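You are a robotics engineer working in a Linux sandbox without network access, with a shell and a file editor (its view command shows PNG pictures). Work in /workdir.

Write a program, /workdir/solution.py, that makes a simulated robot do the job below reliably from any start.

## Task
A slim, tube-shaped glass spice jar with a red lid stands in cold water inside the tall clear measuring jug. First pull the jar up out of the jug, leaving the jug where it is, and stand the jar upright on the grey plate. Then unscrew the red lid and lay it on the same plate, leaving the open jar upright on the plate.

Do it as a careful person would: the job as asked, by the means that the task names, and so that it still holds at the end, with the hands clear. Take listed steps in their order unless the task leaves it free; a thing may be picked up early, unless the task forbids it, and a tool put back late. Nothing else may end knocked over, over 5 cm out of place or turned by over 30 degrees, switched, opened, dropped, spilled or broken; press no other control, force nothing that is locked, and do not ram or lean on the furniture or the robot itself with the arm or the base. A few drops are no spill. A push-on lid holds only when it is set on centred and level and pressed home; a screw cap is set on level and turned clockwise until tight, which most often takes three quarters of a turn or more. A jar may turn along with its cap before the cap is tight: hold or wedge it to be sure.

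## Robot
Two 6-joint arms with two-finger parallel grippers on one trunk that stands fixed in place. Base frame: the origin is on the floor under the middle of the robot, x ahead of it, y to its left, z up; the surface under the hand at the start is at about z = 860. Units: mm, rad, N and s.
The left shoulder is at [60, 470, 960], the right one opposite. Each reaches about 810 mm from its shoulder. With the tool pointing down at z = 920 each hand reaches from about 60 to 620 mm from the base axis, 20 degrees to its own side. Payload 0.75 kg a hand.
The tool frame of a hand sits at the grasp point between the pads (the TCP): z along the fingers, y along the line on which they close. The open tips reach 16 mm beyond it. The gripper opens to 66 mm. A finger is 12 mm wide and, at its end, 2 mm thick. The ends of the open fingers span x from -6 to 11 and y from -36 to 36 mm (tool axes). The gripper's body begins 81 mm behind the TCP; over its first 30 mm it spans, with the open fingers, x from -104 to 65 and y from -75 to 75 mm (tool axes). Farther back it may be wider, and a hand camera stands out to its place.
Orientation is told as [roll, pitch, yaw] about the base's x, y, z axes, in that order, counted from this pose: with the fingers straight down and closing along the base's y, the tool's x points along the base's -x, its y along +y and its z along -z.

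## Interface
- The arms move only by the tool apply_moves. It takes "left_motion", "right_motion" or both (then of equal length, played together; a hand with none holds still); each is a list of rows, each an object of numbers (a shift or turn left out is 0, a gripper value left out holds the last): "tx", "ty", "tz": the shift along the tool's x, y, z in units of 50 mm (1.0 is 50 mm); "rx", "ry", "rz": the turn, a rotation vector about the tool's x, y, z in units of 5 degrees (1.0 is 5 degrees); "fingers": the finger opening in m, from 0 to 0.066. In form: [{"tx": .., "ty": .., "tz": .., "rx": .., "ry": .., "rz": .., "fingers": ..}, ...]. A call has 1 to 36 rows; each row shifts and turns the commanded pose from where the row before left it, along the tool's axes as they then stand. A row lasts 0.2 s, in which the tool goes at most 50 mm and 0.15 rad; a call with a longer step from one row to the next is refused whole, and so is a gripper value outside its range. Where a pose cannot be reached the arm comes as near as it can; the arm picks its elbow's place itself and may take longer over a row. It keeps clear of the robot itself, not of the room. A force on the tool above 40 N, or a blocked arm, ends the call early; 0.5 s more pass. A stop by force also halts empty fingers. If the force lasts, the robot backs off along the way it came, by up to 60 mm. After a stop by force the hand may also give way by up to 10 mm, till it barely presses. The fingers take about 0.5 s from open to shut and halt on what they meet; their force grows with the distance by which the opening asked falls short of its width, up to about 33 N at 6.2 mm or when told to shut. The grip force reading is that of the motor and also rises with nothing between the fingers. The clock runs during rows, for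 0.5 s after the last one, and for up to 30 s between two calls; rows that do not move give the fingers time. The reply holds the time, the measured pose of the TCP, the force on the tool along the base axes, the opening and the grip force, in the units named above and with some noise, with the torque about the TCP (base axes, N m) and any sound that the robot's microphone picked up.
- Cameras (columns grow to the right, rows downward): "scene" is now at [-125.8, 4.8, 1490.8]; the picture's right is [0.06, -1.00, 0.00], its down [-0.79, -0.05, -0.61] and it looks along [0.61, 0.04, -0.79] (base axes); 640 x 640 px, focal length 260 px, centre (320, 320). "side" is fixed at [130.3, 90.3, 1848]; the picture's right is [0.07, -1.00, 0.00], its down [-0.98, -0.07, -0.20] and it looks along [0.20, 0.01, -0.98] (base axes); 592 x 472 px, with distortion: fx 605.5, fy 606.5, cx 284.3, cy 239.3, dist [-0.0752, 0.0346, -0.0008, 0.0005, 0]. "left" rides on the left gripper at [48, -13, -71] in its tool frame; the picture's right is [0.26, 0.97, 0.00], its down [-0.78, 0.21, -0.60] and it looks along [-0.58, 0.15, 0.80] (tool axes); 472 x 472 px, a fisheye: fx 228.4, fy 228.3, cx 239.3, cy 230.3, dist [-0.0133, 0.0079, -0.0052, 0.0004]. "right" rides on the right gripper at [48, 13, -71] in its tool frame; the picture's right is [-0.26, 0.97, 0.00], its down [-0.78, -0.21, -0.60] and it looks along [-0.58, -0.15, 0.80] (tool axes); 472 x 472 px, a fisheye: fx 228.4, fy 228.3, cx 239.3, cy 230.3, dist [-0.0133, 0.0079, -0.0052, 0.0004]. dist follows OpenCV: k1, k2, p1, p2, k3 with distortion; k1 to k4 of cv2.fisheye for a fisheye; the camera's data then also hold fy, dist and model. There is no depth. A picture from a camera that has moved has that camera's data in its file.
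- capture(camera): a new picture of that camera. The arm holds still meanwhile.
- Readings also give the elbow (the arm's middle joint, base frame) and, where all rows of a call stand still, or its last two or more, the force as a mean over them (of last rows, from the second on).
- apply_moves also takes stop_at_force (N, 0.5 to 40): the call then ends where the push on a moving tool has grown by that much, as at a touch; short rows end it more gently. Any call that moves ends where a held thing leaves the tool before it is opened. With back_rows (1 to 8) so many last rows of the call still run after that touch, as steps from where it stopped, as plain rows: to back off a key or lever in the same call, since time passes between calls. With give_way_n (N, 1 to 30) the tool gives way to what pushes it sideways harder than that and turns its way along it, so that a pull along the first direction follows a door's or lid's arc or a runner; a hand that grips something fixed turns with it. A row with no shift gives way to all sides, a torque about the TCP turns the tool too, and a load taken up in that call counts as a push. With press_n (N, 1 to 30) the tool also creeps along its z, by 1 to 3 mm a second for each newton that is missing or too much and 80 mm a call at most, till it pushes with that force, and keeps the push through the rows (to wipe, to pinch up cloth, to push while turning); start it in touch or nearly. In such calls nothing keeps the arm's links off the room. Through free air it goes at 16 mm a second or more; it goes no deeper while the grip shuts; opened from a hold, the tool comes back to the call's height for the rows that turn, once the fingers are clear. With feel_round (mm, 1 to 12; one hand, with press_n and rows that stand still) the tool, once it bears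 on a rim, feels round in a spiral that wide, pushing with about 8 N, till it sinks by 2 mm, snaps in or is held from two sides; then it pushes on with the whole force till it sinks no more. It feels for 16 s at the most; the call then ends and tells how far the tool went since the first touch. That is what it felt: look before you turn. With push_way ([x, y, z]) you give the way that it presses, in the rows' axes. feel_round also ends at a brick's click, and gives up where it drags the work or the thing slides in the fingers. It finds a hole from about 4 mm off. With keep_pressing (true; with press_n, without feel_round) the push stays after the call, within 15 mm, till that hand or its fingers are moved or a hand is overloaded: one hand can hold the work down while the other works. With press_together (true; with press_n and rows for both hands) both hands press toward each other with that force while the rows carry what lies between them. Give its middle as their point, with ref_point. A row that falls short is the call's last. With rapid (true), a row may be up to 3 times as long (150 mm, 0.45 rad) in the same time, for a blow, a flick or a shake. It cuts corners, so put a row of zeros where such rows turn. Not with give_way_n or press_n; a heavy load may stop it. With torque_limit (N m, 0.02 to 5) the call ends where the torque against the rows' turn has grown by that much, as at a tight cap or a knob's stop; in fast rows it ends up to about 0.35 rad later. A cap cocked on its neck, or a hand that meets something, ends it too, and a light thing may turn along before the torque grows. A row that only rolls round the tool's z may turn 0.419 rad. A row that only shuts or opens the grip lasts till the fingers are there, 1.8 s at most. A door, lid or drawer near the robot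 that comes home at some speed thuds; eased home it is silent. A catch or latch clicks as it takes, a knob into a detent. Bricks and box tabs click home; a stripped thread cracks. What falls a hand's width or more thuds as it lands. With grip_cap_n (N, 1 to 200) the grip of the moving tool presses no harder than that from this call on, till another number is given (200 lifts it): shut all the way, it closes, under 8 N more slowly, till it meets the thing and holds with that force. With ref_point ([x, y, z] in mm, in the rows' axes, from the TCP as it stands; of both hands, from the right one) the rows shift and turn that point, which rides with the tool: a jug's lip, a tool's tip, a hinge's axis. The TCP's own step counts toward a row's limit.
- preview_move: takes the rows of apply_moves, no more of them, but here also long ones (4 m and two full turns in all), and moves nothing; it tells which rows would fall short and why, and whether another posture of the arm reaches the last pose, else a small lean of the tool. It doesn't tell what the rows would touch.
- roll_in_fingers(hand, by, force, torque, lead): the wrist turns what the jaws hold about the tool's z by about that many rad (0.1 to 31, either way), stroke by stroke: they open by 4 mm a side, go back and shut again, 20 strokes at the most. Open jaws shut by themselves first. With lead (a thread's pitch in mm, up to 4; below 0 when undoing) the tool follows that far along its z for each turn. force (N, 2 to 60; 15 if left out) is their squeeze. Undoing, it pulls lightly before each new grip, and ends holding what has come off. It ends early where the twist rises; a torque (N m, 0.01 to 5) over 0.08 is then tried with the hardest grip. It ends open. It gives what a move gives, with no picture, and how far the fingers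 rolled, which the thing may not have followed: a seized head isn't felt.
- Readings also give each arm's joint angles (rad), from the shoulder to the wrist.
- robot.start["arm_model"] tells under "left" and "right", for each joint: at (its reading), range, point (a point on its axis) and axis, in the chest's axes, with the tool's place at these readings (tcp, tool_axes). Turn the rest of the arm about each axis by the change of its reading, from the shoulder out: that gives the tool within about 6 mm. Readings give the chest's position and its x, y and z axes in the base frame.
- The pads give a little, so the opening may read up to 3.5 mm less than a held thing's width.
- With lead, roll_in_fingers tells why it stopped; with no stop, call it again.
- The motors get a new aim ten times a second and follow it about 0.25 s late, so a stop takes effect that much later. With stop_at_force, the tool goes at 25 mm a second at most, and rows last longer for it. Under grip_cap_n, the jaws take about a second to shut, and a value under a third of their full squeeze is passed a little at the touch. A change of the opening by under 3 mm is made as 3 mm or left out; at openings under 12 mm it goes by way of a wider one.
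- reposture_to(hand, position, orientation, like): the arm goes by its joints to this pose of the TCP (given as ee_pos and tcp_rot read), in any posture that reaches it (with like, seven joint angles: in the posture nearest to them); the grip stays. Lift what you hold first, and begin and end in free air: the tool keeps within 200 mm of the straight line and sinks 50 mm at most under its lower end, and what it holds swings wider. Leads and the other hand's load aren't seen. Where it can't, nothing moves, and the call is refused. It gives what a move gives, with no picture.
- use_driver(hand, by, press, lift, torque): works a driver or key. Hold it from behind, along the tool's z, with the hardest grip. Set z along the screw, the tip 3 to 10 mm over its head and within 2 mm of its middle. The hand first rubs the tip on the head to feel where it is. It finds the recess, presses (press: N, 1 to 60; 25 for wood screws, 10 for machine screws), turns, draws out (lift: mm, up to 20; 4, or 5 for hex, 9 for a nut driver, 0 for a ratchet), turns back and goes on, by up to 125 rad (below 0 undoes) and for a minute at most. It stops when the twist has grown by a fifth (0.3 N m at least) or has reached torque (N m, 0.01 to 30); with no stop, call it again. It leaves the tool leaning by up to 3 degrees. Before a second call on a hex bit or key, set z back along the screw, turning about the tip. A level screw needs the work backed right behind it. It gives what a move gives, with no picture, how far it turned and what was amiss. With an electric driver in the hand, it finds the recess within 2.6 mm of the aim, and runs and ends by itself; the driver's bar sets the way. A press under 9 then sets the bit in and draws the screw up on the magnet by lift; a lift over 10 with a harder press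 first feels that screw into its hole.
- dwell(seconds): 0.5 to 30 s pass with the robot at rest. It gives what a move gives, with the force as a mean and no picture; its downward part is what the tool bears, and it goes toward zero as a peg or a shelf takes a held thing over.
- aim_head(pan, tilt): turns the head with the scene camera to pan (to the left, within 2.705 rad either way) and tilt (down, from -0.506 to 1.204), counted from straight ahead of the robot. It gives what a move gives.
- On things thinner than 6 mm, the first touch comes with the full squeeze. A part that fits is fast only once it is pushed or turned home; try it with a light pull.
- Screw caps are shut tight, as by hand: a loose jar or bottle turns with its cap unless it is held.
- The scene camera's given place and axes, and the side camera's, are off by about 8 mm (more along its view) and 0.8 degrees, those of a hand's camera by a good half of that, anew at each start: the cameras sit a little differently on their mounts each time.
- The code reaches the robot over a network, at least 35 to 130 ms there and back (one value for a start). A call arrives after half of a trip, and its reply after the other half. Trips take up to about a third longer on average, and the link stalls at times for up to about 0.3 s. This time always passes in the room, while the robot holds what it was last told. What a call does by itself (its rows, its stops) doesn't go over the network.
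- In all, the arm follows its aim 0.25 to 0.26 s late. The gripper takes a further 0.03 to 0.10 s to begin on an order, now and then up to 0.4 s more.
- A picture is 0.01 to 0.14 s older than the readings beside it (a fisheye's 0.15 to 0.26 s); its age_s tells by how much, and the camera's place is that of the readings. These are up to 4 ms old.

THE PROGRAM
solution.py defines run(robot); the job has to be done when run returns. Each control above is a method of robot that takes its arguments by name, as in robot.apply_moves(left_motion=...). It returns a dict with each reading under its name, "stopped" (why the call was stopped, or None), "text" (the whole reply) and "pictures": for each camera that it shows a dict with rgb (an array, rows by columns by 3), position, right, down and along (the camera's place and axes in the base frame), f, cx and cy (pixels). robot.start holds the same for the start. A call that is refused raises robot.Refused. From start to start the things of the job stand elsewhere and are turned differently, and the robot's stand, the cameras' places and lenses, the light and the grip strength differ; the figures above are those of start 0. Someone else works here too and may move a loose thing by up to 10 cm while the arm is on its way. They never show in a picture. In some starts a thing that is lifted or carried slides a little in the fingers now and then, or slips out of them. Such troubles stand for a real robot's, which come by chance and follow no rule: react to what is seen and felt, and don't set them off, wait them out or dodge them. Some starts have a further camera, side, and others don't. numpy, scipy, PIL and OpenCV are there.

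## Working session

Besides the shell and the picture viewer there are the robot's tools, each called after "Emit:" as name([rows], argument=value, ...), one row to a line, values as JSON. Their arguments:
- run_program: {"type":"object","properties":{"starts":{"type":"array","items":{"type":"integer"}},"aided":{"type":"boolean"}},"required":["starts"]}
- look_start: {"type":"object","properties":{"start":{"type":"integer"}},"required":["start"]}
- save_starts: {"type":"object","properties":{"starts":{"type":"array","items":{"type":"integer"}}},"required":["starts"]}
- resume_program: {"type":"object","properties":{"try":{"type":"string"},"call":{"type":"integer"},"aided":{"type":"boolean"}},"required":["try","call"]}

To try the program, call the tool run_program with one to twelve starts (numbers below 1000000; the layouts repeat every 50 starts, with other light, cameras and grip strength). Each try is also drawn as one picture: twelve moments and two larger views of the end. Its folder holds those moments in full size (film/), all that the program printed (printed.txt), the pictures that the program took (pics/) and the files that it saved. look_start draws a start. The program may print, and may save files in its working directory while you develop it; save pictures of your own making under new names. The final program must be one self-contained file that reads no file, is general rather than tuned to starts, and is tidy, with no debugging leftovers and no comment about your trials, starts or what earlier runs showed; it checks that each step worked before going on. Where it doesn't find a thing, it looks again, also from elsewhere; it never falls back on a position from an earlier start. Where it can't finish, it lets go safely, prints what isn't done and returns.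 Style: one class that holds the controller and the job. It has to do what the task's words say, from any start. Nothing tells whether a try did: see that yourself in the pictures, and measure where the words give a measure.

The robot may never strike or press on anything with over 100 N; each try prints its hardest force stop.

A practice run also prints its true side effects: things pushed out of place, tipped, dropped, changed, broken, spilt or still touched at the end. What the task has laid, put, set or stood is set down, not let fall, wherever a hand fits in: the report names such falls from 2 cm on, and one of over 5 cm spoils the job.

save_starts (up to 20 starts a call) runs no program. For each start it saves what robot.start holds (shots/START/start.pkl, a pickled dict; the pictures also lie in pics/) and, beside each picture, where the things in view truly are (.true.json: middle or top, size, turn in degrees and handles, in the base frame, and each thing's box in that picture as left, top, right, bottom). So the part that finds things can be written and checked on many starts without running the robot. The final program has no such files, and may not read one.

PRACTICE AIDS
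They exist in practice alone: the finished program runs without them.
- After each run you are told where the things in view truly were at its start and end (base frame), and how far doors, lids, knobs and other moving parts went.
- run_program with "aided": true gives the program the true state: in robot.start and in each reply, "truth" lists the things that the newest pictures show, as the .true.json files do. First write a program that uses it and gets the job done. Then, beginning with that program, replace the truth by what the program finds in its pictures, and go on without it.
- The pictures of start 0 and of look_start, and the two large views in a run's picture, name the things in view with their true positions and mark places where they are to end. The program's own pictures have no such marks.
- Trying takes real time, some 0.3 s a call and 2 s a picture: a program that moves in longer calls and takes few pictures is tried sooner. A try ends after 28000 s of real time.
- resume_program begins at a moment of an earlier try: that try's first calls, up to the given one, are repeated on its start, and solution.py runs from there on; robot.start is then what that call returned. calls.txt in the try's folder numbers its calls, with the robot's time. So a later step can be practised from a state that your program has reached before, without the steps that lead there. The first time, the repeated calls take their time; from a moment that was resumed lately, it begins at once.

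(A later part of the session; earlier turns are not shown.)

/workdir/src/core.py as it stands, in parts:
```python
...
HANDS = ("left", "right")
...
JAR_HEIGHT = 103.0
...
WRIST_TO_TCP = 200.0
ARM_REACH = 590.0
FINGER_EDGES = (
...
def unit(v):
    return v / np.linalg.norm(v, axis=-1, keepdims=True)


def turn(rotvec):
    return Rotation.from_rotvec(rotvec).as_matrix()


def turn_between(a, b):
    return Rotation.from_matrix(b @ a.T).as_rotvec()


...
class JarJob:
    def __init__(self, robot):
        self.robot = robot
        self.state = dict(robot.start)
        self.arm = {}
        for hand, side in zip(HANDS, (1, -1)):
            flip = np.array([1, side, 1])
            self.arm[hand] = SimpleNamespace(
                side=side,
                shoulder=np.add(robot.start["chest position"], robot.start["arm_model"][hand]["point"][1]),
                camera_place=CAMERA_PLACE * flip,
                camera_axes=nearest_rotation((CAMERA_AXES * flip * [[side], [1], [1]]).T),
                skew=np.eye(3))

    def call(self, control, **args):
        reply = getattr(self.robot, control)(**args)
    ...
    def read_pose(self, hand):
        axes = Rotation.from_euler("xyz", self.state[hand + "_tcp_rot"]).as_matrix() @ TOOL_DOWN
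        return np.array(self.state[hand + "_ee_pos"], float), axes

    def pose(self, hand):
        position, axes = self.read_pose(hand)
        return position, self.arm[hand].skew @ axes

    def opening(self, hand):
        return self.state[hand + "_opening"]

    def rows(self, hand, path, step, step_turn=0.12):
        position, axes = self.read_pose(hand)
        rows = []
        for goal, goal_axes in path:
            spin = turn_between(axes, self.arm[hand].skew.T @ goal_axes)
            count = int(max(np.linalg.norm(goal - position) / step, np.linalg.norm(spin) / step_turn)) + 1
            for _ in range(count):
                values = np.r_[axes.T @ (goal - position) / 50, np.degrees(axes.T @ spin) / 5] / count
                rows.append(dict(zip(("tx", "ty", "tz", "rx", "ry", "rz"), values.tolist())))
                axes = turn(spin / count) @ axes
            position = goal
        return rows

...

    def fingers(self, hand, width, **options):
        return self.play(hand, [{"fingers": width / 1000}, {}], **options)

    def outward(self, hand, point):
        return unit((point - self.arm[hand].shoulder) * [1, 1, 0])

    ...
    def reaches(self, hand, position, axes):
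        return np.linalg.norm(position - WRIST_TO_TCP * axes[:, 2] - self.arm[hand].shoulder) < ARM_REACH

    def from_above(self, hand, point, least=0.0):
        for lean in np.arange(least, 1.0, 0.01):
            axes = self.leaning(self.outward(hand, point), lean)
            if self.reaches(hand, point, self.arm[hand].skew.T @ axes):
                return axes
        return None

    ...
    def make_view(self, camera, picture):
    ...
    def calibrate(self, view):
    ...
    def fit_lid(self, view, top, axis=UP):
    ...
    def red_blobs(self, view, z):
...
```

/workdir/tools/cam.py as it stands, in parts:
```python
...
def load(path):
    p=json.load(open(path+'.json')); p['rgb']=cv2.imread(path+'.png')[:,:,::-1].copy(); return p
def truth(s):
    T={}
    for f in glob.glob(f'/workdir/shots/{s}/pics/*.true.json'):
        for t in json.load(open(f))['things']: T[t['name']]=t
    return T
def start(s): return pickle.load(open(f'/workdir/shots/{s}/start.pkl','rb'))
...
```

```bash
cd /workdir; cat src/devbase.py; cat src/exp1.py; cat src/exp2.py; cat tools/replay.py; cat tools/mont.py; cat tools/cam.py; ls runs
```

```text
np.set_printoptions(suppress=True,precision=1,linewidth=220)
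import pickle
LOG=open('log.txt','w')
def log(*a): print(*a,file=LOG,flush=True)
class Dev(JarJob):
    def __init__(self,robot):
        self.rec=[]; self.T={}; self.tag=''
        super().__init__(robot); self.take(robot.start)
    def take(self,r):
        for t in r.get('truth') or []:
            old=self.T.get(t['name'])
            if old and t['name'] in('measuring jug','side plate') and np.linalg.norm(np.subtract(old['centre'],t['centre']))>1.5: log('   MOVED',t['name'],old['centre'],t['centre'],t['yaw'])
            self.T[t['name']]=t
    def call(self,control,**a):
        r=super().call(control,**a); self.take(r)
        if r.get('stopped'): log('   STOP',r['stopped'])
        for k in r:
            if 'sound' in k or 'hear' in k: log('   SOUND',k,r[k])
        return r
    def look(self,camera):
        r=self.robot.capture(camera=camera); self.take(r); v=self.make_view(camera,r['pictures'][camera])
        self.rec.append(dict(camera=camera,state={k:x for k,x in self.state.items() if k not in('pictures','text','truth')},tag=self.tag,T=dict(self.T),arm=pickle.dumps({h:vars(a) for h,a in self.arm.items()})))
        pickle.dump(self.rec,open('log.pkl','wb'))
        return v
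    def show(self,tag,h):
        p,R=self.pose(h)
        log(tag,h,self.state['time'],p,'z',R[:,2]*57.3,'F',self.state[h+'_contact_force'],'T',self.state[h+'_ft_torque'],'op',self.opening(h),self.state[h+'_gripper_force'],'q',self.state[h+'_joint angles'])

np.set_printoptions(suppress=True,precision=1,linewidth=200)
import pickle
class Dev(JarJob):
    log=[]
    def call(self,control,**a):
        r=super().call(control,**a)
        if r.get('stopped'): print('   STOP',r['stopped'])
        return r
    def look(self,camera):
        r=self.robot.capture(camera=camera); self.state['truth']=r.get('truth',[]); v=self.make_view(camera,r['pictures'][camera])
        self.log.append(dict(camera=camera,state={k:x for k,x in self.state.items() if k not in('pictures','text')},tag=getattr(self,'tag','')))
        pickle.dump(self.log,open('log.pkl','wb'))
        return v
    def tr(self,name):
        for t in self.state.get('truth',[]):
            self.T[t['name']]=t
        return self.T[name]
    def show(self,tag,h):
        for n in ('saffron jar','measuring jug','side plate'):
            old=self.T.get(n); 
            try: new=self.tr(n)
            except KeyError: continue
            if old and n!='saffron jar' and np.linalg.norm(np.subtract(old['centre'],new['centre']))>1.5: print('   MOVED',n,old['centre'],new['centre'],new['yaw'])
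        p,R=self.pose(h)
        print(tag,h,self.state['time'],p,'z',R[:,2]*57.3,'F',self.state[h+'_contact_force'],'op',self.opening(h),self.state[h+'_gripper_force'])
    def see(self,h,tag,guess=None):
        self.tag=tag
        v=self.look(h); ok=self.level(v,0.01) if tag in('high','rim','up') else None
        out=f'  {tag} skew {np.degrees(Rotation.from_matrix(self.arm[h].skew).as_rotvec())} {ok} {np.degrees(v.level[1]) if hasattr(v,"level") else None}'
        f=None
        if guess is not None:
            c=sorted(self.red_blobs(v,guess[2]),key=lambda t:np.linalg.norm(t-guess))
            f=self.fit_lid(v,c[0] if c and np.linalg.norm(c[0]-guess)<150 else guess)
            if f: out+=f' lid {f.top} {f.share:.2f} {f.count}'
        t=self.tr('lid'); print(out,'| true',t['centre'],t['tilt']); return f
def run(robot):
    j=Dev(robot); j.T={}; h='left'
    print(type(robot.start.get('truth')))
    lid=np.array(j.tr('lid')['centre'])+[0,0,9]; pl=np.array(j.tr('side plate')['centre'])
    print('true lid',lid,'plate',pl)
    v=j.make_view(h,robot.start['pictures'][h]); print('cal',j.calibrate(v),j.arm[h].camera_place); j.level(v)
    p,R=j.pose('right'); j.move('right',[(p+[0,0,30],R),(np.array([250,-380,1100.]),j.leaning(unit(np.array([1,.5,0])),0))])
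    p,R=j.pose(h); j.move(h,[(np.array([p[0],p[1],max(p[2],1080)]),R)])
    for z,name in ((1080,'high'),(1035,'rim')):
        g=np.array([lid[0],lid[1],z]); j.settle(h,g,j.from_above(h,g),within=4); j.show(name,h)
        f=j.see(h,name,lid); lid=f.top
    j.fingers(h,53)
    for dz,name in ((26,'over'),(20,'over2'),(4,'on')):
        g=lid+[0,0,dz]; R=j.from_above(h,g); g=g-R[:,0]*3.6
        if name=='on': j.fingers(h,48)
        j.settle(h,g,R,step=8); j.show(name,h)
        f=j.see(h,name,lid); lid=f.top
    j.fingers(h,0); j.show('shut',h)
    f=j.see(h,'shut',lid)
    p,R=j.pose(h)
    foot=lid-UP*JAR_HEIGHT; rel=R.T@(foot-p); out=j.outward(h,p)
    def carry(foot):
        for lean in np.arange(0,1,.01):
            A=turn(-np.cross(UP,out)*lean)@R
            if j.reaches(h,foot-A@rel,A): return foot-A@rel,A
    for dz in (20,50,90,130,165):
        j.move(h,[carry(foot+UP*dz)],step=15); j.show(f'up{dz}',h)
    j.see(h,'up')
    if j.opening(h)<30: return
    spot=foot+np.array([-60,-135,-4])
    onpl=np.linalg.norm((pl-j.arm[h].shoulder)[:2])<700
    if onpl: spot=np.array([*(np.array(j.tr('side plate')['centre'])[:2]-j.outward(h,pl)[:2]*25),foot[2]+2.5])
    print('spot',spot,onpl)
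    j.move(h,[carry(spot+UP*165)],step=20); j.show('across',h); j.see(h,'across')
    if j.opening(h)<30: return
    j.move(h,[carry(spot+UP*30),carry(spot+UP*12)],step=15); j.show('low',h); j.see(h,'low')
    p,R=j.pose(h)
    j.move(h,[(p-UP*30,R)],step=4,stop_at_force=6); j.show('touch',h)
    j.fingers(h,60); j.show('open',h)
    p,R=j.pose(h); j.move(h,[(p-R[:,2]*40,R)]); j.see(h,'left',spot+UP*103)
def fk(m,q):
    R=np.eye(3);t=np.zeros(3)
    for a,p,q0,qq in zip(m['axis'],m['point'],m['at'],q):
        Rj=turn(np.array(a)*(qq-q0)); p=np.array(p); t=t+R@(p-Rj@p); R=R@Rj
    return R@np.array(m['tcp'])+t+[0,0,960],R@nearest_rotation(np.array(m['tool_axes']).T)
def run(robot):
    j=Dev(robot); H=[]
    for h in HANDS:
        p,R=j.pose(h); s=j.arm[h].side
        j.move(h,[(np.array([p[0],p[1],max(p[2],1100)]),R),(np.array([300,380*s,1130.]),j.leaning(unit(np.array([1,-.5*s,0])),0))])
    for h in HANDS:
        s=j.arm[h].side; m=robot.start['arm_model'][h]
        home=(np.array([300,380*s,1130.]),j.leaning(unit(np.array([1,-.5*s,0])),0))
        q0=np.array(j.state[h+'_joint angles']); last=fk(m,q0)
        for a in [.02,.04,.03,.02,.01,0,-.01,-.02,-.03,-.04,-.03,-.02,-.01,0,.01,.02,.03,.04,0]:
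            new=fk(m,q0+a*np.array([1,1,0,-1,2,2,2]))
            row=dict(zip(('tx','ty','tz','rx','ry','rz'),np.r_[last[1].T@(new[0]-last[0])/50,np.degrees(last[1].T@turn_between(last[1],new[1]))/5].tolist())); last=new
            j.play(h,[{k:v/2 for k,v in row.items()}]*2)
            log('hy',h,a,np.round((np.array(j.state[h+'_joint angles'])-q0)*1000),j.state[h+'_contact_force'],j.state[h+'_ft_torque'])
        for x,y,z,yaw,lean in [(300,380,1130,0,0),(300,380,1130,-.8,0),(300,380,1130,-1.6,0),(300,380,1130,.8,0),(300,380,1130,0,0),(400,300,1130,0,.4),(400,300,1130,0,.8),(300,250,1130,0,0),(280,100,1130,0,0),(420,150,1130,0,.3),(300,50,1130,0,.8),(300,0,1130,0,1.2),(300,-50,1130,-.5,1.57),(250,250,1200,0,0),(300,380,1130,0,0)]:
            j.tag=f'{x} {y} {z} {yaw} {lean}'
            j.settle(h,np.array([x,y*s,z],float),j.leaning(np.array([np.cos(yaw),np.sin(yaw)*s,0]) if lean==0 else turn(UP*yaw*s)@j.outward(h,np.array([x,y*s,z])),lean),within=20,step=40,tries=2); j.show(j.tag,h); j.look(h)
import sys; sys.path.insert(0,'/workdir/tools'); sys.path.insert(0,'/workdir/src')
import glob,json,pickle,os,re
from cam import load,poly,start as shot
from mont import mont
import numpy as np, cv2
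np.set_printoptions(suppress=True,precision=1,linewidth=200)
class FakeRobot:
    def __init__(s,st): s.start=st
def pics(run):
    fs=sorted(glob.glob(run+'/pics/*.png')); return [f[:-4] for f in fs if not os.path.basename(f).startswith('000')]
import sys,cv2,numpy as np
def mont(ims,cols,out,size=None):
    if size: ims=[cv2.resize(i,size,interpolation=cv2.INTER_AREA if i.shape[1]>size[0] else cv2.INTER_CUBIC) for i in ims]
    h=max(i.shape[0] for i in ims); w=max(i.shape[1] for i in ims)
    rows=(len(ims)+cols-1)//cols
    M=np.zeros((rows*h,cols*w,3),np.uint8)
    for k,i in enumerate(ims): M[k//cols*h:k//cols*h+i.shape[0],k%cols*w:k%cols*w+i.shape[1]]=i
    cv2.imwrite(out,M)
if __name__=='__main__':
    mont([cv2.imread(f) for f in sys.argv[3:]],int(sys.argv[1]),sys.argv[2])
import numpy as np, cv2, json, pickle, glob
np.set_printoptions(suppress=True,precision=2,linewidth=200)
class Cam:
    def __init__(s,p):
        s.rgb=p.get('rgb'); s.pos=np.array(p['position'],float)
        R=np.array([p['right'],p['down'],p['along']],float).T
        u,_,vt=np.linalg.svd(R); s.R=u@vt
        s.f=np.array([p['f'],p.get('fy',p['f'])]); s.c=np.array([p['cx'],p['cy']])
        s.model=p.get('model'); s.d=np.array(p.get('dist',[0]*5),float)
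    def pc(s,X):
        X=np.atleast_2d(X)
        if s.model=='fisheye':
            r=np.hypot(X[:,0],X[:,1])+1e-9; t=np.arctan2(r,X[:,2]); k=s.d
            td=t*(1+k[0]*t**2+k[1]*t**4+k[2]*t**6+k[3]*t**8)
            return X[:,:2]*(td/r)[:,None]*s.f+s.c
        x=X[:,:2]/X[:,2:]; r2=(x**2).sum(1); k=s.d
        g=1+k[0]*r2+k[1]*r2**2+k[4]*r2**3
        xd=np.c_[x[:,0]*g+2*k[2]*x[:,0]*x[:,1]+k[3]*(r2+2*x[:,0]**2),x[:,1]*g+k[2]*(r2+2*x[:,1]**2)+2*k[3]*x[:,0]*x[:,1]]
        return xd*s.f+s.c
    def proj(s,P): return s.pc((np.atleast_2d(P)-s.pos)@s.R)
    def rc(s,uv):
        x=(np.atleast_2d(uv)-s.c)/s.f
        if s.model=='fisheye':
            td=np.hypot(*x.T)+1e-9; t=td.copy(); k=s.d
            for _ in range(8): t=td/(1+k[0]*t**2+k[1]*t**4+k[2]*t**6+k[3]*t**8)
            return np.c_[x*(np.sin(t)/td)[:,None],np.cos(t)]
        y=x.copy()
        for _ in range(10): y+=x-(s.pc(np.c_[y,np.ones(len(y))])-s.c)/s.f
        v=np.c_[y,np.ones(len(y))]; return v/np.linalg.norm(v,axis=1)[:,None]
    def rays(s,uv): return s.rc(uv)@s.R.T
    def onz(s,uv,z):
        v=s.rays(uv); return s.pos+v*((z-s.pos[2])/v[:,2])[:,None]
def load(path):
    p=json.load(open(path+'.json')); p['rgb']=cv2.imread(path+'.png')[:,:,::-1].copy(); return p
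def truth(s):
    T={}
    for f in glob.glob(f'/workdir/shots/{s}/pics/*.true.json'):
        for t in json.load(open(f))['things']: T[t['name']]=t
    return T
def start(s): return pickle.load(open(f'/workdir/shots/{s}/start.pkl','rb'))
def circ(c,r,z,n=60):
    a=np.linspace(0,2*np.pi,n); return np.c_[c[0]+r*np.cos(a),c[1]+r*np.sin(a),np.full(n,z)]
def poly(im,uv,col,k=1):
    cv2.polylines(im,[np.round(((uv+.5)*k-.5)*16).astype(np.int32)],False,col,1,cv2.LINE_AA,4)
003_start0
004_start0
004_start3
005_start1
005_start2
005_start4
005_start5
005_start6
005_start7
006_start8
006_start9
```

View /workdir/start0/pics/000_scene.png

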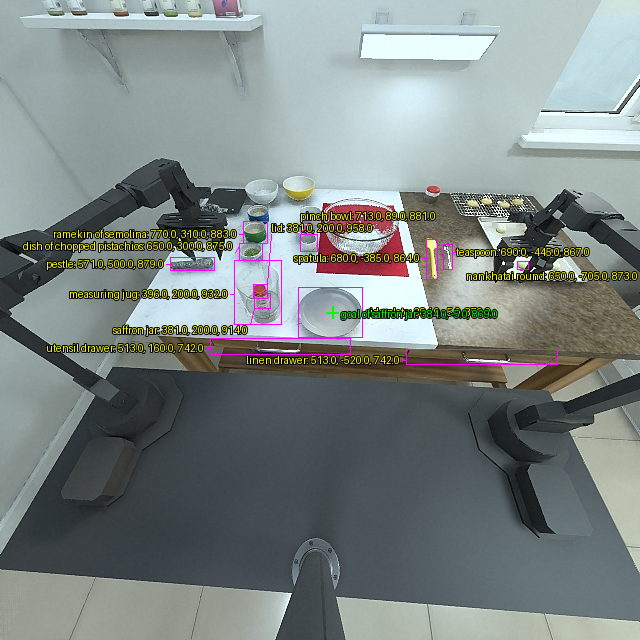

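```bash
cd /workdir; python3 -c "
import sys; sys.path.insert(0,'tools')
from cam import *
s=start(0)
print(s.keys()); print(s['arm_model']); print(s['text'][:3000])
import json
print(open('shots/0/pics/000_scene.true.json').read()[:3000])
"; ls shots/0/pics; ls runs/005_start1 runs/005_start1/film; head -c 2500 runs/006_start8/log.txt
```

```text
dict_keys(['stopped', 'text', 'time', 'left_ee_pos', 'left_tcp_rot', 'left_contact_force', 'left_ft_torque', 'left_opening', 'left_gripper_force', 'left_joint angles', 'left_elbow', 'right_ee_pos', 'right_tcp_rot', 'right_contact_force', 'right_ft_torque', 'right_opening', 'right_gripper_force', 'right_joint angles', 'right_elbow', 'chest position', 'chest axes', 'head pan, tilt', 'pictures', 'arm_model'])
{'left': {'at': [0.41434, 0.03054, 0.0, 1.4961, 0.00105, 1.6256, 0.41242], 'range': [[-3.05433, 3.05433], [-1.81514, 1.22173], [0.0, 0.0], [0.03491, 3.10669], [-3.05433, 3.05433], [-1.8326, 2.19911], [-3.05433, 3.05433]], 'point': [[60.0, 470.0, -48.0], [60.0, 470.0, 0.0], [60.0, 470.0, 0.0], [122.9, 442.3, 298.0], [305.8, 361.9, 306.8], [397.2, 321.7, 311.2], [396.2, 322.0, 206.5]], 'axis': [[0.0, 0.0, -1.0], [0.4027, 0.9154, 0.0], [0.0, 0.0, 0.0], [0.4027, 0.9154, 0.0], [-0.9145, 0.4023, -0.044], [0.4027, 0.9153, -0.001], [0.0102, -0.0034, 0.9999]], 'slides': [False, False, False, False, False, False, False], 'tcp': [395.3, 322.3, 111.5], 'tool_axes': [[-1.0, 0.0012, 0.0094], [0.0012, 1.0, 0.0034], [-0.0094, 0.0034, -1.0]]}, 'right': {'at': [-0.00052, -0.06807, 0.0, 1.72753, -0.00262, 1.49103, 0.00227], 'range': [[-3.05433, 3.05433], [-1.81514, 1.22173], [0.0, 0.0], [0.03491, 3.10669], [-3.05433, 3.05433], [-1.8326, 2.19911], [-3.05433, 3.05433]], 'point': [[60.0, -470.0, -48.1], [60.0, -470.0, 0.0], [60.0, -470.0, 0.0], [99.0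, -470.0, 303.4], [298.2, -470.1, 285.6], [397.9, -470.2, 276.8], [396.9, -470.4, 172.1]], 'axis': [[0.0, 0.0, 1.0], [0.0005, 1.0, 0.0], [0.0, 0.0, 0.0], [0.0005, 1.0, 0.0], [0.9961, -0.0004, -0.0885], [0.0002, 1.0, -0.0026], [-0.0089, -0.0026, -1.0]], 'slides': [False, False, False, False, False, False, False], 'tcp': [396.2, -470.7, 77.1], 'tool_axes': [[-1.0, 0.0033, 0.0081], [0.0033, 1.0, -0.0027], [-0.0081, -0.0026, -1.0]]}}
time: 0.0
left_ee_pos: [395.2, 322.2, 1071.5]
left_tcp_rot: [0.003, 0.009, -0.002]
left_contact_force: [0.5, -0.2, 0.5]
left_ft_torque: [0.03, 0.03, 0.02]
left_opening: 66.0
left_gripper_force: 0.1
left_joint angles: [0.414, 0.031, 0.0, 1.496, 0.002, 1.625, 0.412]
left_elbow: [123.1, 441.8, 1257.9]
right_ee_pos: [396.3, -470.9, 1037.0]
right_tcp_rot: [-0.004, 0.009, -0.004]
right_contact_force: [-0.1, 0.2, 0.5]
right_ft_torque: [0.01, 0.0, 0.0]
right_opening: 66.0
right_gripper_force: 0.1
right_joint angles: [0.0, -0.068, 0.0, 1.728, -0.003, 1.491, 0.002]
right_elbow: [98.9, -470.1, 1263.1]
chest position: [0.1, -0.0, 959.8]
chest axes: [[1.0, 0.0, 0.0], [0.0, 1.0, 0.0], [0.0, 0.0, 1.0]]
head pan, tilt: [0.059, 0.913]
{"time_s": 0.0, "things": [{"name": "saffron jar", "centre": [381.0, 200.0, 914.0], "size": [43.0, 43.0, 100.0], "yaw": -90.0, "tilt": 0, "foot_top_z": [864.0, 964.0], "box": [254, 293, 270, 308]}, {"name": "side plate", "centre": [384.0, -5.0, 870.0], "size": [200.0, 197.0, 20.0], "yaw": 97.0, "tilt": 0, "foot_top_z": [860.0, 880.0], "box": [298, 287, 362, 337]}, {"name": "lid", "centre": [381.0, 200.0, 958.0], "size": [39.0, 39.0, 18.0], "yaw": -90.0, "tilt": 0, "foot_top_z": [949.0, 967.0], "box": [253, 284, 267, 298]}, {"name": "measuring jug", "centre": [396.0, 200.0, 932.0], "size": [173.0, 120.0, 145.0], "yaw": 0.0, "tilt":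 0, "foot_top_z": [860.0, 1005.0], "handles": [[476.0, 200.0, 940.0]], "box": [234, 260, 281, 324]}, {"name": "pestle", "centre": [571.0, 500.0, 879.0], "size": [151.0, 39.0, 39.0], "yaw": -82.0, "tilt": 0, "foot_top_z": [860.0, 899.0], "handles": [[567.0, 530.0, 876.0]], "box": [170, 257, 214, 270]}, {"name": "linen drawer", "centre": [513.0, -520.0, 742.0], "handles": [[300.0, -520.0, 760.0]], "moves": "slides", "axis": [-1.0, 0.0, 0.0], "now": 0.0, "shut_open": [0.0, 340.0], "box": [406, 349, 557, 364]}, {"name": "dish of chopped pistachios", "centre": [650.0, 300.0, 875.0], "size": [85.0, 83.0, 30.0], "yaw": -90.0, "tilt": 0, "foot_top_z": [860.0, 890.0], "box": [239, 243, 262, 260]}, {"name": "spatula", "centre": [680.0, -385.0, 864.0], "size": [240.0, 40.0, 9.0], "yaw": -8.0, "tilt": 3, "foot_top_z": [858.0, 870.0], "box": [426, 239, 437, 279]}, {"name": "teaspoon", "centre": [690.0, -445.0, 867.0], "size": [140.0, 29.0, 14.0], "yaw": -5.0, "tilt": 0, "foot_top_z": [860.0, 874.0], "handles": [[671.0, -443.0, 867.0]], "box": [443, 244, 452, 269]}, {"name": "nankhatai round", "centre": [650.0, -705.0, 873.0], "size": [37.0, 37.0, 19.0], "yaw": 10.0, "tilt": 0, "foot_top_z": [864.0, 883.0], "box": [517, 261, 528, 269]}, {"name": "utensil drawer", "centre": [513.0, 160.0, 742.0], "handles": [[300.0, 160.0, 760.0]], "moves": "slides", "axis": [-1.0, 0.0, 0.0], "now": 0.0, "shut_open": [0.0, 340.0], "box": [210, 338, 350, 354]}, {"name": "ramekin of semolina", "centre": [770.0, 310.0, 883.0], "size": [90.0, 88.0, 46.0], "yaw": -90.0, "tilt": 0, "foot_top_z": [860.0, 906.0], "box": [243, 221, 267, 243]}, {"name": "pinch bowl", "centre": [713.0, 89.0, 881.0], "size": [64.0, 63.0, 42.0], "yaw": -90.0, "tilt": 0, "foot_top_z": [860.0, 902.0], "box": [300, 234, 317, 251]}]}
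000_left.json
000_left.png
000_left.true.json
000_right.json
000_right.png
000_right.true.json
000_scene.json
000_scene.png
000_scene.true.json
000_side.json
000_side.png
000_side.true.json
runs/005_start1:
calls.txt
film
film.png
log.pkl
pics
printed.txt
solution.py

runs/005_start1/film:
00_0s.png
01_7s.png
02_7s.png
03_13s.png
04_18s.png
05_24s.png
06_24s.png
07_29s.png
08_35s.png
09_40s.png
10_40s.png
11_41s.png
hy left 0.02 [14.  0.  0. -7. 37. 37. 32.] [-5.7, 2.8, -9.6] [-0.06, -0.37, 0.03]
hy left 0.04 [ 37.  14.   0. -21.  73.  75.  79.] [-8.7, 5.2, -9.9] [-0.02, -0.35, 0.06]
hy left 0.03 [ 28.  14.   0. -23.  59.  66.  58.] [-5.2, 0.4, -2.9] [0.07, 0.39, -0.04]
hy left 0.02 [ 18.  14.   0. -18.  44.  40.  42.] [8.5, -4.5, 7.4] [0.06, 0.35, 0.05]
hy left 0.01 [  9.  14.   0. -16.  21.  28.  19.] [10.8, -5.0, 9.1] [0.03, 0.37, 0.02]
hy left 0 [ 0.  3.  0. -2. -2.  5. -3.] [9.9, -5.8, 8.1] [0.06, 0.36, 0.02]
hy left -0.01 [-19.  -6.   0.   5. -16. -16. -26.] [11.2, -3.5, 8.2] [0.05, 0.38, -0.02]
hy left -0.02 [-26. -16.   0.  10. -38. -30. -47.] [10.3, -4.1, 9.4] [0.04, 0.35, 0.01]
hy left -0.03 [-35. -27.   0.  22. -56. -51. -68.] [11.2, -4.3, 8.5] [0.06, 0.39, 0.03]
hy left -0.04 [-47. -34.   0.  29. -73. -72. -82.] [10.3, -5.3, 7.8] [0.02, 0.39, 0.06]
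hy left -0.03 [-40. -34.   0.  29. -59. -59. -73.] [-1.0, 0.8, -5.2] [-0.05, -0.37, -0.02]
hy left -0.02 [-30. -34.   0.  28. -42. -44. -47.] [-4.8, 2.2, -7.7] [-0.01, -0.32, -0.03]
hy left -0.01 [-17. -34.   0.  19. -21. -23. -33.] [-8.2, 4.1, -9.7] [-0.03, -0.36, -0.02]
hy left 0 [-10. -25.   0.   9.  -2.   0. -10.] [-8.9, 3.0, -9.3] [-0.03, -0.37, 0.04]
hy left 0.01 [  2. -14.   0.  -4.  16.  21.   7.] [-8.6, 4.2, -10.8] [-0.03, -0.37, -0.01]
hy left 0.02 [ 9. -6.  0. -9. 38. 38. 26.] [-8.8, 4.4, -9.7] [-0.01, -0.41, 0.01]
hy left 0.03 [ 23.   3.   0. -16.  52.  54.  46.] [-9.6, 3.9, -9.7] [-0.09, -0.35, 0.01]
hy left 0.04 [ 30.  14.   0. -28.  75.  75.  70.] [-9.0, 4.1, -10.7] [-0.08, -0.39, 0.01]
hy left 0 [ -3.   8.   0. -14.   3.  14.  -1.] [11.0, -5.4, 8.7] [0.05, 0.35, 0.01]
300 380 1130 0 0 left 26.9 [ 301.1  381.8 1129.2] z [  0.3   0.1 -57.3] F [11.0, -4.0, 9.1] T [0.06, 0.11, -0.06] op 66.1 0.1 q [0.354, -0.318, 0.0, 1.669, -0.003, 1.787, 0.347]
300 380 1130 -0.8 0 left 29.1 [ 299.5  380.1 1129.3] z [  0.3   0.  -57.3] F [9.9, -2.9, 7.5] T [0.13, 0.22, 0.04] op 66.1 0.0 q [0.36, -0.321, 0.0, 1.672, -0.003, 1.785, -0.428]
300 380 1130 -1.6 0 left 31.4 [ 298.7  381.1 1129.5] z [ -0.   -0.2 -57.3] F [0.3, -0.2, -4.2] T [-0.08, 0.0, 0.01] op 66.1 0.0 q [0.354, -0.321, 0.0, 1.67, 0.003, 1.791, -1.25]
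300 380 1130 0.8 0 left 36.4 [ 298.1  378.7 1132.9] z [  0.4  -0.3 -57.3] F [-0.2, -1.2, 2.2] T [0.22, 0.29, 0.01] op 66.1 0.1 q [0.365, -0.321, 0.0, 1.66, 0.002, 1.796, 1.152]
300 380 1130 0 0 left 38.6 [ 299.7  380.6 1132.7] z [  0.4   0.  -57.3] F [-4.0, 0.9, -2.2] T [0.01, -0.09, 0.05] op 66.1 0.1 q [0.3
```

```bash
cd /workdir; cat > tools/clear.py <<'E'
import numpy as np
from scipy.spatial import cKDTree
from scipy.spatial.transform import Rotation
def box(x,y,z,d=3):
    g=[np.linspace(a,b,max(2,int(abs(b-a)/d)+1)) for a,b in (x,y,z)]
    P=np.stack(np.meshgrid(*g),-1).reshape(-1,3)
    m=np.zeros(len(P),bool)
    for k,(a,b) in enumerate((x,y,z)): m|=(P[:,k]==a)|(P[:,k]==b)
    return P[m]
def hand(op):
    h=op/2; parts={}
    parts['tip']=np.vstack([box((-3,10),(s*h,s*(h+7)),(0,16)) for s in(1,-1)])
    parts['blade']=np.vstack([box((-14,18),(s*(h+2),s*(h+18)),(-31,0)) for s in(1,-1)])
    parts['knuckle']=np.vstack([box((-24,29),(s*(h+5),s*(h+27)),(-66,-31)) for s in(1,-1)])
    parts['rail']=box((-22,22),(-75,75),(-95,-66))
    parts['fish']=box((22,65),(-30,30),(-95,-66))
    parts['dummy']=box((-111,-63),(-21,21),(-133,-96))
    parts['arm']=box((-63,35),(-30,30),(-150,-95))
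    return parts
def leaning(out,lean):
    UP=np.array([0,0,1.]); z=out*np.sin(lean)-UP*np.cos(lean); y=np.cross(UP,out); return np.column_stack([np.cross(y,z),y,z])
def clearance(pitch,h,yaw,lean,tcp_top=4):
    A=hand(39); B=hand(66)
    Ra=leaning(np.array([-np.cos(yaw),np.sin(yaw),0]),lean); Rb=leaning(np.array([1.,0,0]),np.pi/2-pitch)
    best=(1e9,)
    TB={k:cKDTree(v@Rb.T+[0,0,h]-Rb[:,0]*3.6) for k,v in B.items()}
    for ka,a in A.items():
        P=a@Ra.T+[0,0,103+tcp_top]-Ra[:,0]*3.6
        for kb,t in TB.items():
            d=t.query(P)[0].min()
            if d<best[0]: best=(round(d),ka,kb)
    low=min((v@Rb.T)[:,2].min() for v in B.values())+h
    return best,round(low)
if __name__=='__main__':
  for lean in (0,.15):
    for pitch,h in ((0,30),(10,60),(15,55),(15,62),(22,48),(22,55),(30,40)):
        print(lean,pitch,h,[ (y,*clearance(np.radians(pitch),h,np.radians(y),lean)[0]) for y in (0,30,45,60,135)],'low',clearance(np.radians(pitch),h,0,lean)[1])
E
python3 tools/clear.py
```

```text
0 0 30 [(0, 43, 'tip', 'knuckle'), (30, 40, 'tip', 'knuckle'), (45, 40, 'tip', 'knuckle'), (60, 34, 'rail', 'dummy'), (135, 40, 'tip', 'knuckle')] low -35
0 10 60 [(0, 7, 'dummy', 'dummy'), (30, 12, 'dummy', 'dummy'), (45, 12, 'rail', 'dummy'), (60, 0, 'rail', 'dummy'), (135, 10, 'fish', 'dummy')] low 7
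0 15 55 [(0, 3, 'dummy', 'dummy'), (30, 8, 'dummy', 'dummy'), (45, 4, 'rail', 'dummy'), (60, 1, 'rail', 'dummy'), (135, 2, 'fish', 'dummy')] low 9
0 15 62 [(0, 0, 'dummy', 'dummy'), (30, 2, 'dummy', 'dummy'), (45, 4, 'rail', 'dummy'), (60, 1, 'rail', 'dummy'), (135, 1, 'fish', 'dummy')] low 16
0 22 48 [(0, 1, 'dummy', 'dummy'), (30, 1, 'dummy', 'dummy'), (45, 1, 'rail', 'dummy'), (60, 0, 'rail', 'dummy'), (135, 0, 'fish', 'dummy')] low 12
0 22 55 [(0, 0, 'dummy', 'dummy'), (30, 0, 'arm', 'dummy'), (45, 0, 'arm', 'dummy'), (60, 0, 'rail', 'dummy'), (135, 1, 'fish', 'dummy')] low 19
0 30 40 [(0, 1, 'arm', 'dummy'), (30, 1, 'arm', 'dummy'), (45, 0, 'knuckle', 'dummy'), (60, 1, 'rail', 'dummy'), (135, 1, 'fish', 'dummy')] low 17
0.15 0 30 [(0, 43, 'tip', 'knuckle'), (30, 40, 'tip', 'knuckle'), (45, 40, 'tip', 'knuckle'), (60, 39, 'rail', 'dummy'), (135, 32, 'fish', 'dummy')] low -35
0.15 10 60 [(0, 15, 'tip', 'blade'), (30, 15, 'tip', 'blade'), (45, 15, 'blade', 'knuckle'), (60, 5, 'rail', 'dummy'), (135, 7, 'rail', 'dummy')] low 7
0.15 15 55 [(0, 18, 'tip', 'blade'), (30, 17, 'tip', 'blade'), (45, 16, 'rail', 'dummy'), (60, 1, 'rail', 'dummy'), (135, 0, 'fish', 'dummy')] low 9
0.15 15 62 [(0, 12, 'dummy', 'dummy'), (30, 12, 'tip', 'blade'), (45, 10, 'blade', 'knuckle'), (60, 1, 'rail', 'dummy'), (135, 1, 'fish', 'dummy')] low 16
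0.15 22 48 [(0, 12, 'dummy', 'dummy'), (30, 12, 'dummy', 'dummy'), (45, 4, 'rail', 'dummy'), (60, 0, 'rail', 'dummy'), (135, 0, 'knuckle', 'dummy')] low 12
0.15 22 55 [(0, 5, 'dummy', 'dummy'), (30, 5, 'dummy', 'dummy'), (45, 6, 'rail', 'dummy'), (60, 1, 'rail', 'dummy'), (135, 0, 'rail', 'dummy')] low 19
0.15 30 40 [(0, 7, 'dummy', 'dummy'), (30, 1, 'rail', 'dummy'), (45, 0, 'knuckle', 'dummy'), (60, 0, 'knuckle', 'dummy'), (135, 0, 'knuckle', 'arm')] low 17
```

```bash
cd /workdir; python3 - <<'E'
s=open('src/core.py').read()
a=s.index("    def rows(self, hand, path, step"); b=s.index("    def fingers(self")
new='''    def rows(self, hand, aims, step):
        position, axes = self.arm[hand].aim
        rows = []
        for goal, goal_axes in aims:
            spin = turn_between(axes, goal_axes)
            count = int(max(np.linalg.norm(goal - position) / step, np.linalg.norm(spin) / 0.12)) + 1
            for _ in range(count):
                values = np.r_[axes.T @ (goal - position) / 50, np.degrees(axes.T @ spin) / 5] / count
                rows.append(dict(zip(("tx", "ty", "tz", "rx", "ry", "rz"), values.tolist())))
                axes = turn(spin / count) @ axes
            position = goal
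        self.arm[hand].aim = position, axes
        return rows

    def play(self, hand, rows, **options):
        for first in range(0, len(rows), 36):
            stopped = self.call("apply_moves", **{hand + "_motion": rows[first:first + 36]}, **options)["stopped"]
            if stopped:
                self.forget_aim(hand)
                return stopped
        return None

    def forget_aim(self, hand):
        arm = self.arm[hand]
        arm.aim, arm.lead, arm.twist = self.read_pose(hand), np.zeros(3), np.eye(3)

    def aim_for(self, hand, position, axes):
        arm = self.arm[hand]
        return position + arm.lead, arm.twist @ arm.skew.T @ axes

    def move(self, hand, path, step=25.0, **options):
        return self.play(hand, self.rows(hand, [self.aim_for(hand, *pose) for pose in path], step), **options)

    def wound_back(self, hand, position, axes):
        shoulder, wrist = self.arm[hand].shoulder, position - WRIST_TO_TCP * axes[:, 2]
        out, span = self.outward(hand, wrist), wrist - shoulder
        hinge = np.cross(UP, out)
        bend = np.sqrt(max(LINK ** 2 - span @ span / 4, 0))
        elbow = shoulder + span / 2 + bend * unit(np.cross(span, hinge))
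        for point, spin in ((wrist, -0.010 * hinge), (elbow, -0.022 * hinge), (shoulder, -0.038 * hinge), (shoulder, 0.010 * UP)):
            position, axes = point + turn(spin) @ (position - point), turn(spin) @ axes
        return position, axes

    def settle(self, hand, position, axes, within=1.5, step=25.0, tries=4, via=()):
        arm = self.arm[hand]
        for _ in range(tries):
            aim = self.aim_for(hand, position, axes)
            back = self.wound_back(hand, *aim)
            rows = self.rows(hand, [self.aim_for(hand, *pose) for pose in via] + [back], step)
            stopped = self.play(hand, rows + [{}] + self.rows(hand, [aim], 10.0) + [{}])
            if stopped:
                return stopped
            now, now_axes = self.read_pose(hand)
            arm.lead, arm.twist, via = aim[0] - now, aim[1] @ now_axes.T, ()
            self.settled = (now - position, np.degrees(turn_between(axes, arm.skew @ now_axes)))
            if np.linalg.norm(now - position) < within and np.linalg.norm(turn_between(arm.skew @ now_axes, axes)) < 0.02:
                break
        return None

'''
s=s[:a]+new+s[b:]
s=s.replace("ARM_REACH = 590.0","LINK, ARM_REACH = 303.0, 572.0")
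s=s.replace("                skew=np.eye(3))\n","                skew=np.eye(3))\n            self.forget_aim(hand)\n")
open('src/core.py','w').write(s)
E
cat > src/devbase.py <<'E'

np.set_printoptions(suppress=True,precision=1,linewidth=220)
import pickle
LOG=open('log.txt','w')
def log(*a): print(*a,file=LOG,flush=True)
class Dev(JarJob):
    def __init__(self,robot,resume=None):
        self.rec=[]; self.T={}; self.tag=''; self.n=0; self.marks={}; self.npic=0
        if resume:
            self.__dict__.update(pickle.loads(pickle.load(open('/workdir/runs/'+resume[0]+'/marks.pkl','rb'))[resume[1]])); self.robot=robot
        else: super().__init__(robot)
        self.take(robot.start)
    def mark(self,name):
        self.state={k:x for k,x in self.state.items() if k not in('pictures','text','truth')}
        self.marks[name]=pickle.dumps({k:v for k,v in vars(self).items() if k not in('robot','marks','rec')}); pickle.dump(self.marks,open('marks.pkl','wb')); log('== MARK',name,'call',self.n,'t',self.state['time'])
    def take(self,r):
        for t in r.get('truth') or []:
            old=self.T.get(t['name'])
            if old and t['name'] in('measuring jug','side plate') and np.linalg.norm(np.subtract(old['centre'],t['centre']))>1.5: log('   MOVED',t['name'],old['centre'],t['centre'],t['yaw'])
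            self.T[t['name']]=t
    def call(self,control,**a):
        r=super().call(control,**a); self.take(r); self.n+=1
        if r.get('stopped'): log('   STOP',r['stopped'])
        for k in r:
            if 'sound' in k or 'hear' in k: log('   SOUND',k,r[k])
        return r
    def settle(self,hand,*a,**k):
        n=self.n; r=super().settle(hand,*a,**k); log('   settle',hand,self.n-n,*getattr(self,'settled',()),'lead',self.arm[hand].lead); return r
    def look(self,camera):
        r=self.robot.capture(camera=camera); self.take(r); v=self.make_view(camera,r['pictures'][camera]); self.n+=1
        self.rec.append(dict(camera=camera,state={k:x for k,x in self.state.items() if k not in('pictures','text','truth')},tag=self.tag,T=dict(self.T),arm=pickle.dumps({h:vars(a) for h,a in self.arm.items()})))
        pickle.dump(self.rec,open('log.pkl','wb'))
        return v
    def tr(self):
        return ' | '.join(f"{n[-3:]} {self.T[n]['centre']} t{self.T[n]['tilt']} y{self.T[n]['yaw']}" for n in('lid','saffron jar') if n in self.T)
    def show(self,tag,h):
        p,R=self.pose(h)
        log(tag,h,self.state['time'],p,'z',R[:,2]*57.3,'F',self.state[h+'_contact_force'],'T',self.state[h+'_ft_torque'],'op',self.opening(h),self.state[h+'_gripper_force'],'q',self.state[h+'_joint angles'])
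    def see(self,h,tag,guess,axis=UP,blobs=False):
        self.tag=tag; v=self.look(h)
        if blobs:
            c=sorted(self.red_blobs(v,guess[2]),key=lambda t:np.linalg.norm(t-guess))
            if c and np.linalg.norm(c[0]-guess)<150: guess=c[0]
        f=self.fit_lid(v,guess,axis)
        log('  see',tag,h,'guess',guess,'fit',f and (f.top,round(f.share,2),int(f.count)),'|',self.tr())
        return f.top if f and f.share>.4 else guess
E
cat > src/exp3.py <<'E'
RESUME=None
def wait_pose(j,h):
    s=j.arm[h].side; p=np.array([270,400*s,1130.]); return p,j.leaning(j.outward(h,p),0)
def top_grip(j,h,lid,least,heights):
    for z in heights:
        g=np.array([lid[0],lid[1],z]); j.settle(h,g,j.from_above(h,g,least),within=6,step=35); lid=j.see(h,f'z{z}',lid,blobs=True)
    j.fingers(h,53)
    for dz in (26,20,4):
        g=lid+[0,0,dz]; R=j.from_above(h,g,least); g=g-R[:,0]*3.6
        if dz==4: j.fingers(h,48)
        j.settle(h,g,R,step=10,within=3 if dz==26 else 1.5); lid=j.see(h,f'dz{dz}',lid)
    j.fingers(h,0); j.show('shut',h); lid=j.see(h,'shut',lid)
    p,R=j.pose(h); j.arm[h].load=(R.T@(lid-p),R.T@UP); return lid
def held(j,h):
    p,R=j.pose(h); return p+R@j.arm[h].load[0],R@j.arm[h].load[1]
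def carry(j,h,top,heading=None,tilt=True):
    lid,axis=j.arm[h].load; out=j.outward(h,top) if heading is None else heading
    y=np.cross(UP,out); ly=unit(np.array([0,1,0])-axis*axis[1])
    R=np.column_stack([out,y,UP])@np.column_stack([np.cross(ly,axis),ly,axis]).T
    foot=top-UP*JAR_HEIGHT
    for lean in np.arange(0,1,.01):
        A=turn(-np.cross(UP,j.outward(h,top))*lean); t=foot+A@UP*JAR_HEIGHT
        if j.reaches(h,t-A@R@lid,A@R): return t-A@R@lid,A@R
def side_grip(j,h,top,axis,height,pitch):
    for back in (90,40,0):
        g=top-axis*(JAR_HEIGHT-height); R=j.leaning(j.outward(h,g),np.pi/2-pitch)
        j.settle(h,g-R[:,0]*3.6-R[:,2]*back,R,within=4 if back>50 else 2,step=30 if back>50 else 12); j.show(f'side{back}',h)
        top=j.see(h,f'side{back}',top,axis)
    j.look('scene')
    j.fingers(h,0); j.show('shut',h); top=j.see(h,'sideshut',top,axis)
    p,R=j.pose(h); j.arm[h].load=(R.T@(top-p),unit(R.T@(top-p)-[3.6,0,0]) if 0 else R.T@UP); return top
def s_pick(j):
    for h in HANDS:
        v=j.make_view(h,j.robot.start['pictures'][h]); log('cal',h,j.calibrate(v),j.arm[h].camera_place)
    for h in HANDS:
        p,R=j.pose(h); j.move(h,[(np.array([p[0],p[1],max(p[2],1110)]),R),wait_pose(j,h)],step=35)
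    j.look('scene')
    lid=np.array(j.T['lid']['centre'])+[0,0,9]; h='left'
    lid=top_grip(j,h,lid,.13,(1080,1035))
    j.move(h,[carry(j,h,lid+UP*z) for z in(30,80,130,190)],step=15); j.show('up',h); j.see(h,'up',held(j,h)[0])
def s_hand(j):
    h='left'; W=np.array([250,130,1135.]); head=turn(UP*.4)@-j.outward('right',W)
    j.settle(h,*carry(j,h,W,head),within=4); j.show('W',h); j.see(h,'W',held(j,h)[0])
    top,axis=held(j,h)
    side_grip(j,'right',top,axis,55,.27)
    j.fingers(h,66); j.show('rel',h); j.show('rel','right'); p,R=j.pose(h)
    j.move(h,[(p-R[:,2]*40,R),wait_pose(j,h)],step=25)
    t=j.see('right','alone',held(j,'right')[0]); p,R=j.pose('right'); j.arm['right'].load=(R.T@(t-p),j.arm['right'].load[1]); log('load',j.arm['right'].load)
def stand(j,h,spot):
    top=np.array([*spot[:2],866.5+103])
    j.settle(h,*carry(j,h,top+UP*15),step=15); j.show('low',h); j.see(h,'low',held(j,h)[0]); j.look('scene')
    for d in (8,0,-8,-16):
        j.move(h,[carry(j,h,top+UP*d)],step=4); j.show(f'down{d}',h); j.see(h,f'down{d}',held(j,h)[0])
    j.move(h,[carry(j,h,top-UP*4)],step=4); j.show('relieved',h)
    t=held(j,h)[0]; j.fingers(h,66); j.show('open',h); j.see(h,'open',t); return t
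def s_stand(j):
    h='right'; pl=np.array(j.T['side plate']['centre'],float); out=j.outward(h,pl); spot=pl+out*25
    top=np.array([*spot[:2],970.]); t0=held(j,h)[0]
    j.settle(h,*carry(j,h,top+UP*110-out*110),within=8,via=[carry(j,h,np.array([*(top-out*110)[:2],t0[2]]))]); j.show('off',h); j.see(h,'off',held(j,h)[0])
    j.move(h,[carry(j,h,top+UP*50)]); t=stand(j,h,spot)
    p,R=j.pose(h); j.move(h,[(p+UP*8,R),(p-R[:,2]*60+UP*25,R),(p-R[:,2]*60+UP*150,R)],step=15); j.lid=t; j.look('scene')
def s_repick(j):
    h='right'; lid=top_grip(j,h,j.lid,0,(1060,))
    j.move(h,[carry(j,h,lid+UP*z) for z in(30,80,130)],step=15); j.show('up',h)
    W=np.array([250,-130,1135.]); j.settle(h,*carry(j,h,W),within=4); j.show('W',h); j.see(h,'W',held(j,h)[0])
    top,axis=held(j,h); side_grip(j,'left',top,axis,30,0)
def s_roll(j):
    h='right'
    for k in range(3):
        r=j.call('roll_in_fingers',hand=h,by=-3.0,force=40,lead=-3.0); log(r['text']); j.forget_aim(h); j.show('roll',h); j.show('roll','left'); j.see('left','roll',held(j,'left')[0])
        if j.opening(h)<40: break
def run(robot):
    j=Dev(robot,RESUME); go=not RESUME
    for f in (s_pick,s_hand,s_stand,s_repick,s_roll):
        go=go or f.__name__==RESUME[1]
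        if go: j.mark(f.__name__); f(j)
    j.mark('end')
E
cat src/core.py src/devbase.py src/exp3.py > solution.py; python3 -c "import ast;ast.parse(open('solution.py').read())"; python3 - <<'E'
import sys; sys.path.insert(0,'/workdir/tools')
from cam import *
for s in range(40):
    T=truth(s); 
    try:
        j=np.array(T['lid']['centre']); p=np.array(T['side plate']['centre'])
        print(s,j[:2],p[:2],'jarL',round(np.hypot(*(j[:2]-[60,470]))),'plL',round(np.hypot(*(p[:2]-[60,470]))),'plR',round(np.hypot(*(p[:2]-[60,-470]))),'d',round(np.hypot(*(p-j)[:2])),list(start(s)['pictures']),'head' if 'head pan, tilt' in start(s) else '')
    except KeyError as e: print(s,e)
E
```

```text
0 [381. 200.] [384.  -5.] jarL 419 plL 575 plR 567 d 205 ['scene', 'right', 'left', 'side'] head
1 [440. 190.] [394. -65.] jarL 472 plL 631 plR 525 d 259 ['scene', 'right', 'left', 'side'] head
2 [490. 214.] [459.  11.] jarL 500 plL 608 plR 625 d 205 ['scene', 'right', 'left', 'side'] head
3 [440.  66.] [ 437. -189.] jarL 555 plL 759 plR 470 d 255 ['scene', 'right', 'left', 'side'] head
4 [440. 104.] [ 408. -278.] jarL 528 plL 825 plR 397 d 383 ['scene', 'right', 'left', 'side'] head
5 [408. 100.] [ 427. -252.] jarL 508 plL 810 plR 427 d 353 ['scene', 'right', 'left', 'side'] head
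6 [490. 117.] [ 449. -134.] jarL 556 plL 718 plR 514 d 254 ['scene', 'right', 'left', 'side'] head
7 [440. 187.] [ 422. -123.] jarL 474 plL 695 plR 501 d 311 ['scene', 'right', 'left', 'side'] head
8 [440.  59.] [ 387. -175.] jarL 560 plL 723 plR 440 d 240 ['scene', 'right', 'left', 'side'] head
9 [396. 150.] [456. -32.] jarL 464 plL 639 plR 590 d 192 ['scene', 'right', 'left', 'side'] head
10 [440. 191.] [ 407. -157.] jarL 471 plL 717 plR 467 d 350 ['scene', 'right', 'left', 'side'] head
11 [440.  62.] [ 398. -212.] jarL 558 plL 761 plR 425 d 277 ['scene', 'right', 'left', 'side'] head
12 [432. 100.] [ 476. -135.] jarL 525 plL 734 plR 534 d 239 ['scene', 'right', 'left', 'side'] head
13 [461. 150.] [ 457. -247.] jarL 513 plL 820 plR 455 d 397 ['scene', 'right', 'left', 'side'] head
14 [490. 260.] [ 460. -139.] jarL 479 plL 729 plR 519 d 400 ['scene', 'right', 'left', 'side'] head
15 [438. 100.] [ 461. -244.] jarL 529 plL 819 plR 460 d 345 ['scene', 'right', 'left', 'side'] head
16 [390. 134.] [ 373. -119.] jarL 471 plL 667 plR 470 d 254 ['scene', 'right', 'left', 'side'] head
17 [490. 250.] [457. -13.] jarL 483 plL 625 plR 605 d 265 ['scene', 'right', 'left', 'side'] head
18 [390. 142.] [ 384. -233.] jarL 465 plL 774 plR 401 d 375 ['scene', 'right', 'left', 'side'] head
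19 [408. 150.] [ 380. -232.] jarL 473 plL 771 plR 399 d 383 ['scene', 'right', 'left', 'side'] head
20 [395. 200.] [ 405. -124.] jarL 430 plL 687 plR 489 d 324 ['scene', 'right', 'left', 'side'] head
21 [390.  82.] [ 328. -228.] jarL 509 plL 748 plR 361 d 316 ['scene', 'right', 'left', 'side'] head
22 [410. 150.] [401. -50.] jarL 474 plL 622 plR 541 d 200 ['scene', 'right', 'left', 'side'] head
23 [440.  65.] [ 387. -154.] jarL 555 plL 704 plR 455 d 225 ['scene', 'right', 'left', 'side'] 
24 [440. 113.] [ 402. -158.] jarL 521 plL 715 plR 463 d 274 ['scene', 'right', 'left', 'side'] head
25 [431. 150.] [463. -55.] jarL 490 plL 662 plR 578 d 207 ['scene', 'right', 'left', 'side'] head
26 [390. 243.] [378.  46.] jarL 401 plL 530 plR 606 d 197 ['scene', 'right', 'left', 'side'] head
27 [440.  84.] [ 421. -270.] jarL 542 plL 823 plR 413 d 355 ['scene', 'right', 'left', 'side'] head
28 [440. 255.] [404.  40.] jarL 437 plL 551 plR 615 d 218 ['scene', 'right', 'left', 'side'] head
29 [440. 148.] [456. -95.] jarL 498 plL 690 plR 545 d 244 ['scene', 'right', 'left', 'side'] head
30 [440. 261.] [ 387. -113.] jarL 434 plL 668 plR 484 d 378 ['scene', 'right', 'left', 'side'] head
31 [490. 166.] [455. -47.] jarL 527 plL 651 plR 579 d 216 ['scene', 'right', 'left', 'side'] head
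32 [440. 118.] [ 416. -208.] jarL 518 plL 766 plR 442 d 327 ['scene', 'right', 'left', 'side'] head
33 [440. 153.] [399. -61.] jarL 495 plL 630 plR 531 d 218 ['scene', 'right', 'left', 'side'] head
34 [490. 136.] [ 424. -144.] jarL 544 plL 714 plR 489 d 288 ['scene', 'right', 'left', 'side'] head
35 [390. 101.] [ 365. -250.] jarL 495 plL 782 plR 376 d 352 ['scene', 'right', 'left', 'side'] head
36 [440.  78.] [ 438. -150.] jarL 546 plL 726 plR 495 d 228 ['scene', 'right', 'left', 'side'] head
37 [352. 150.] [ 408. -146.] jarL 433 plL 708 plR 475 d 301 ['scene', 'right', 'left', 'side'] head
38 [440. 116.] [ 426. -213.] jarL 519 plL 775 plR 447 d 329 ['scene', 'right', 'left', 'side'] head
39 [440.  44.] [ 402. -346.] jarL 571 plL 885 plR 364 d 392 ['scene', 'right', 'left', 'side'] head
```

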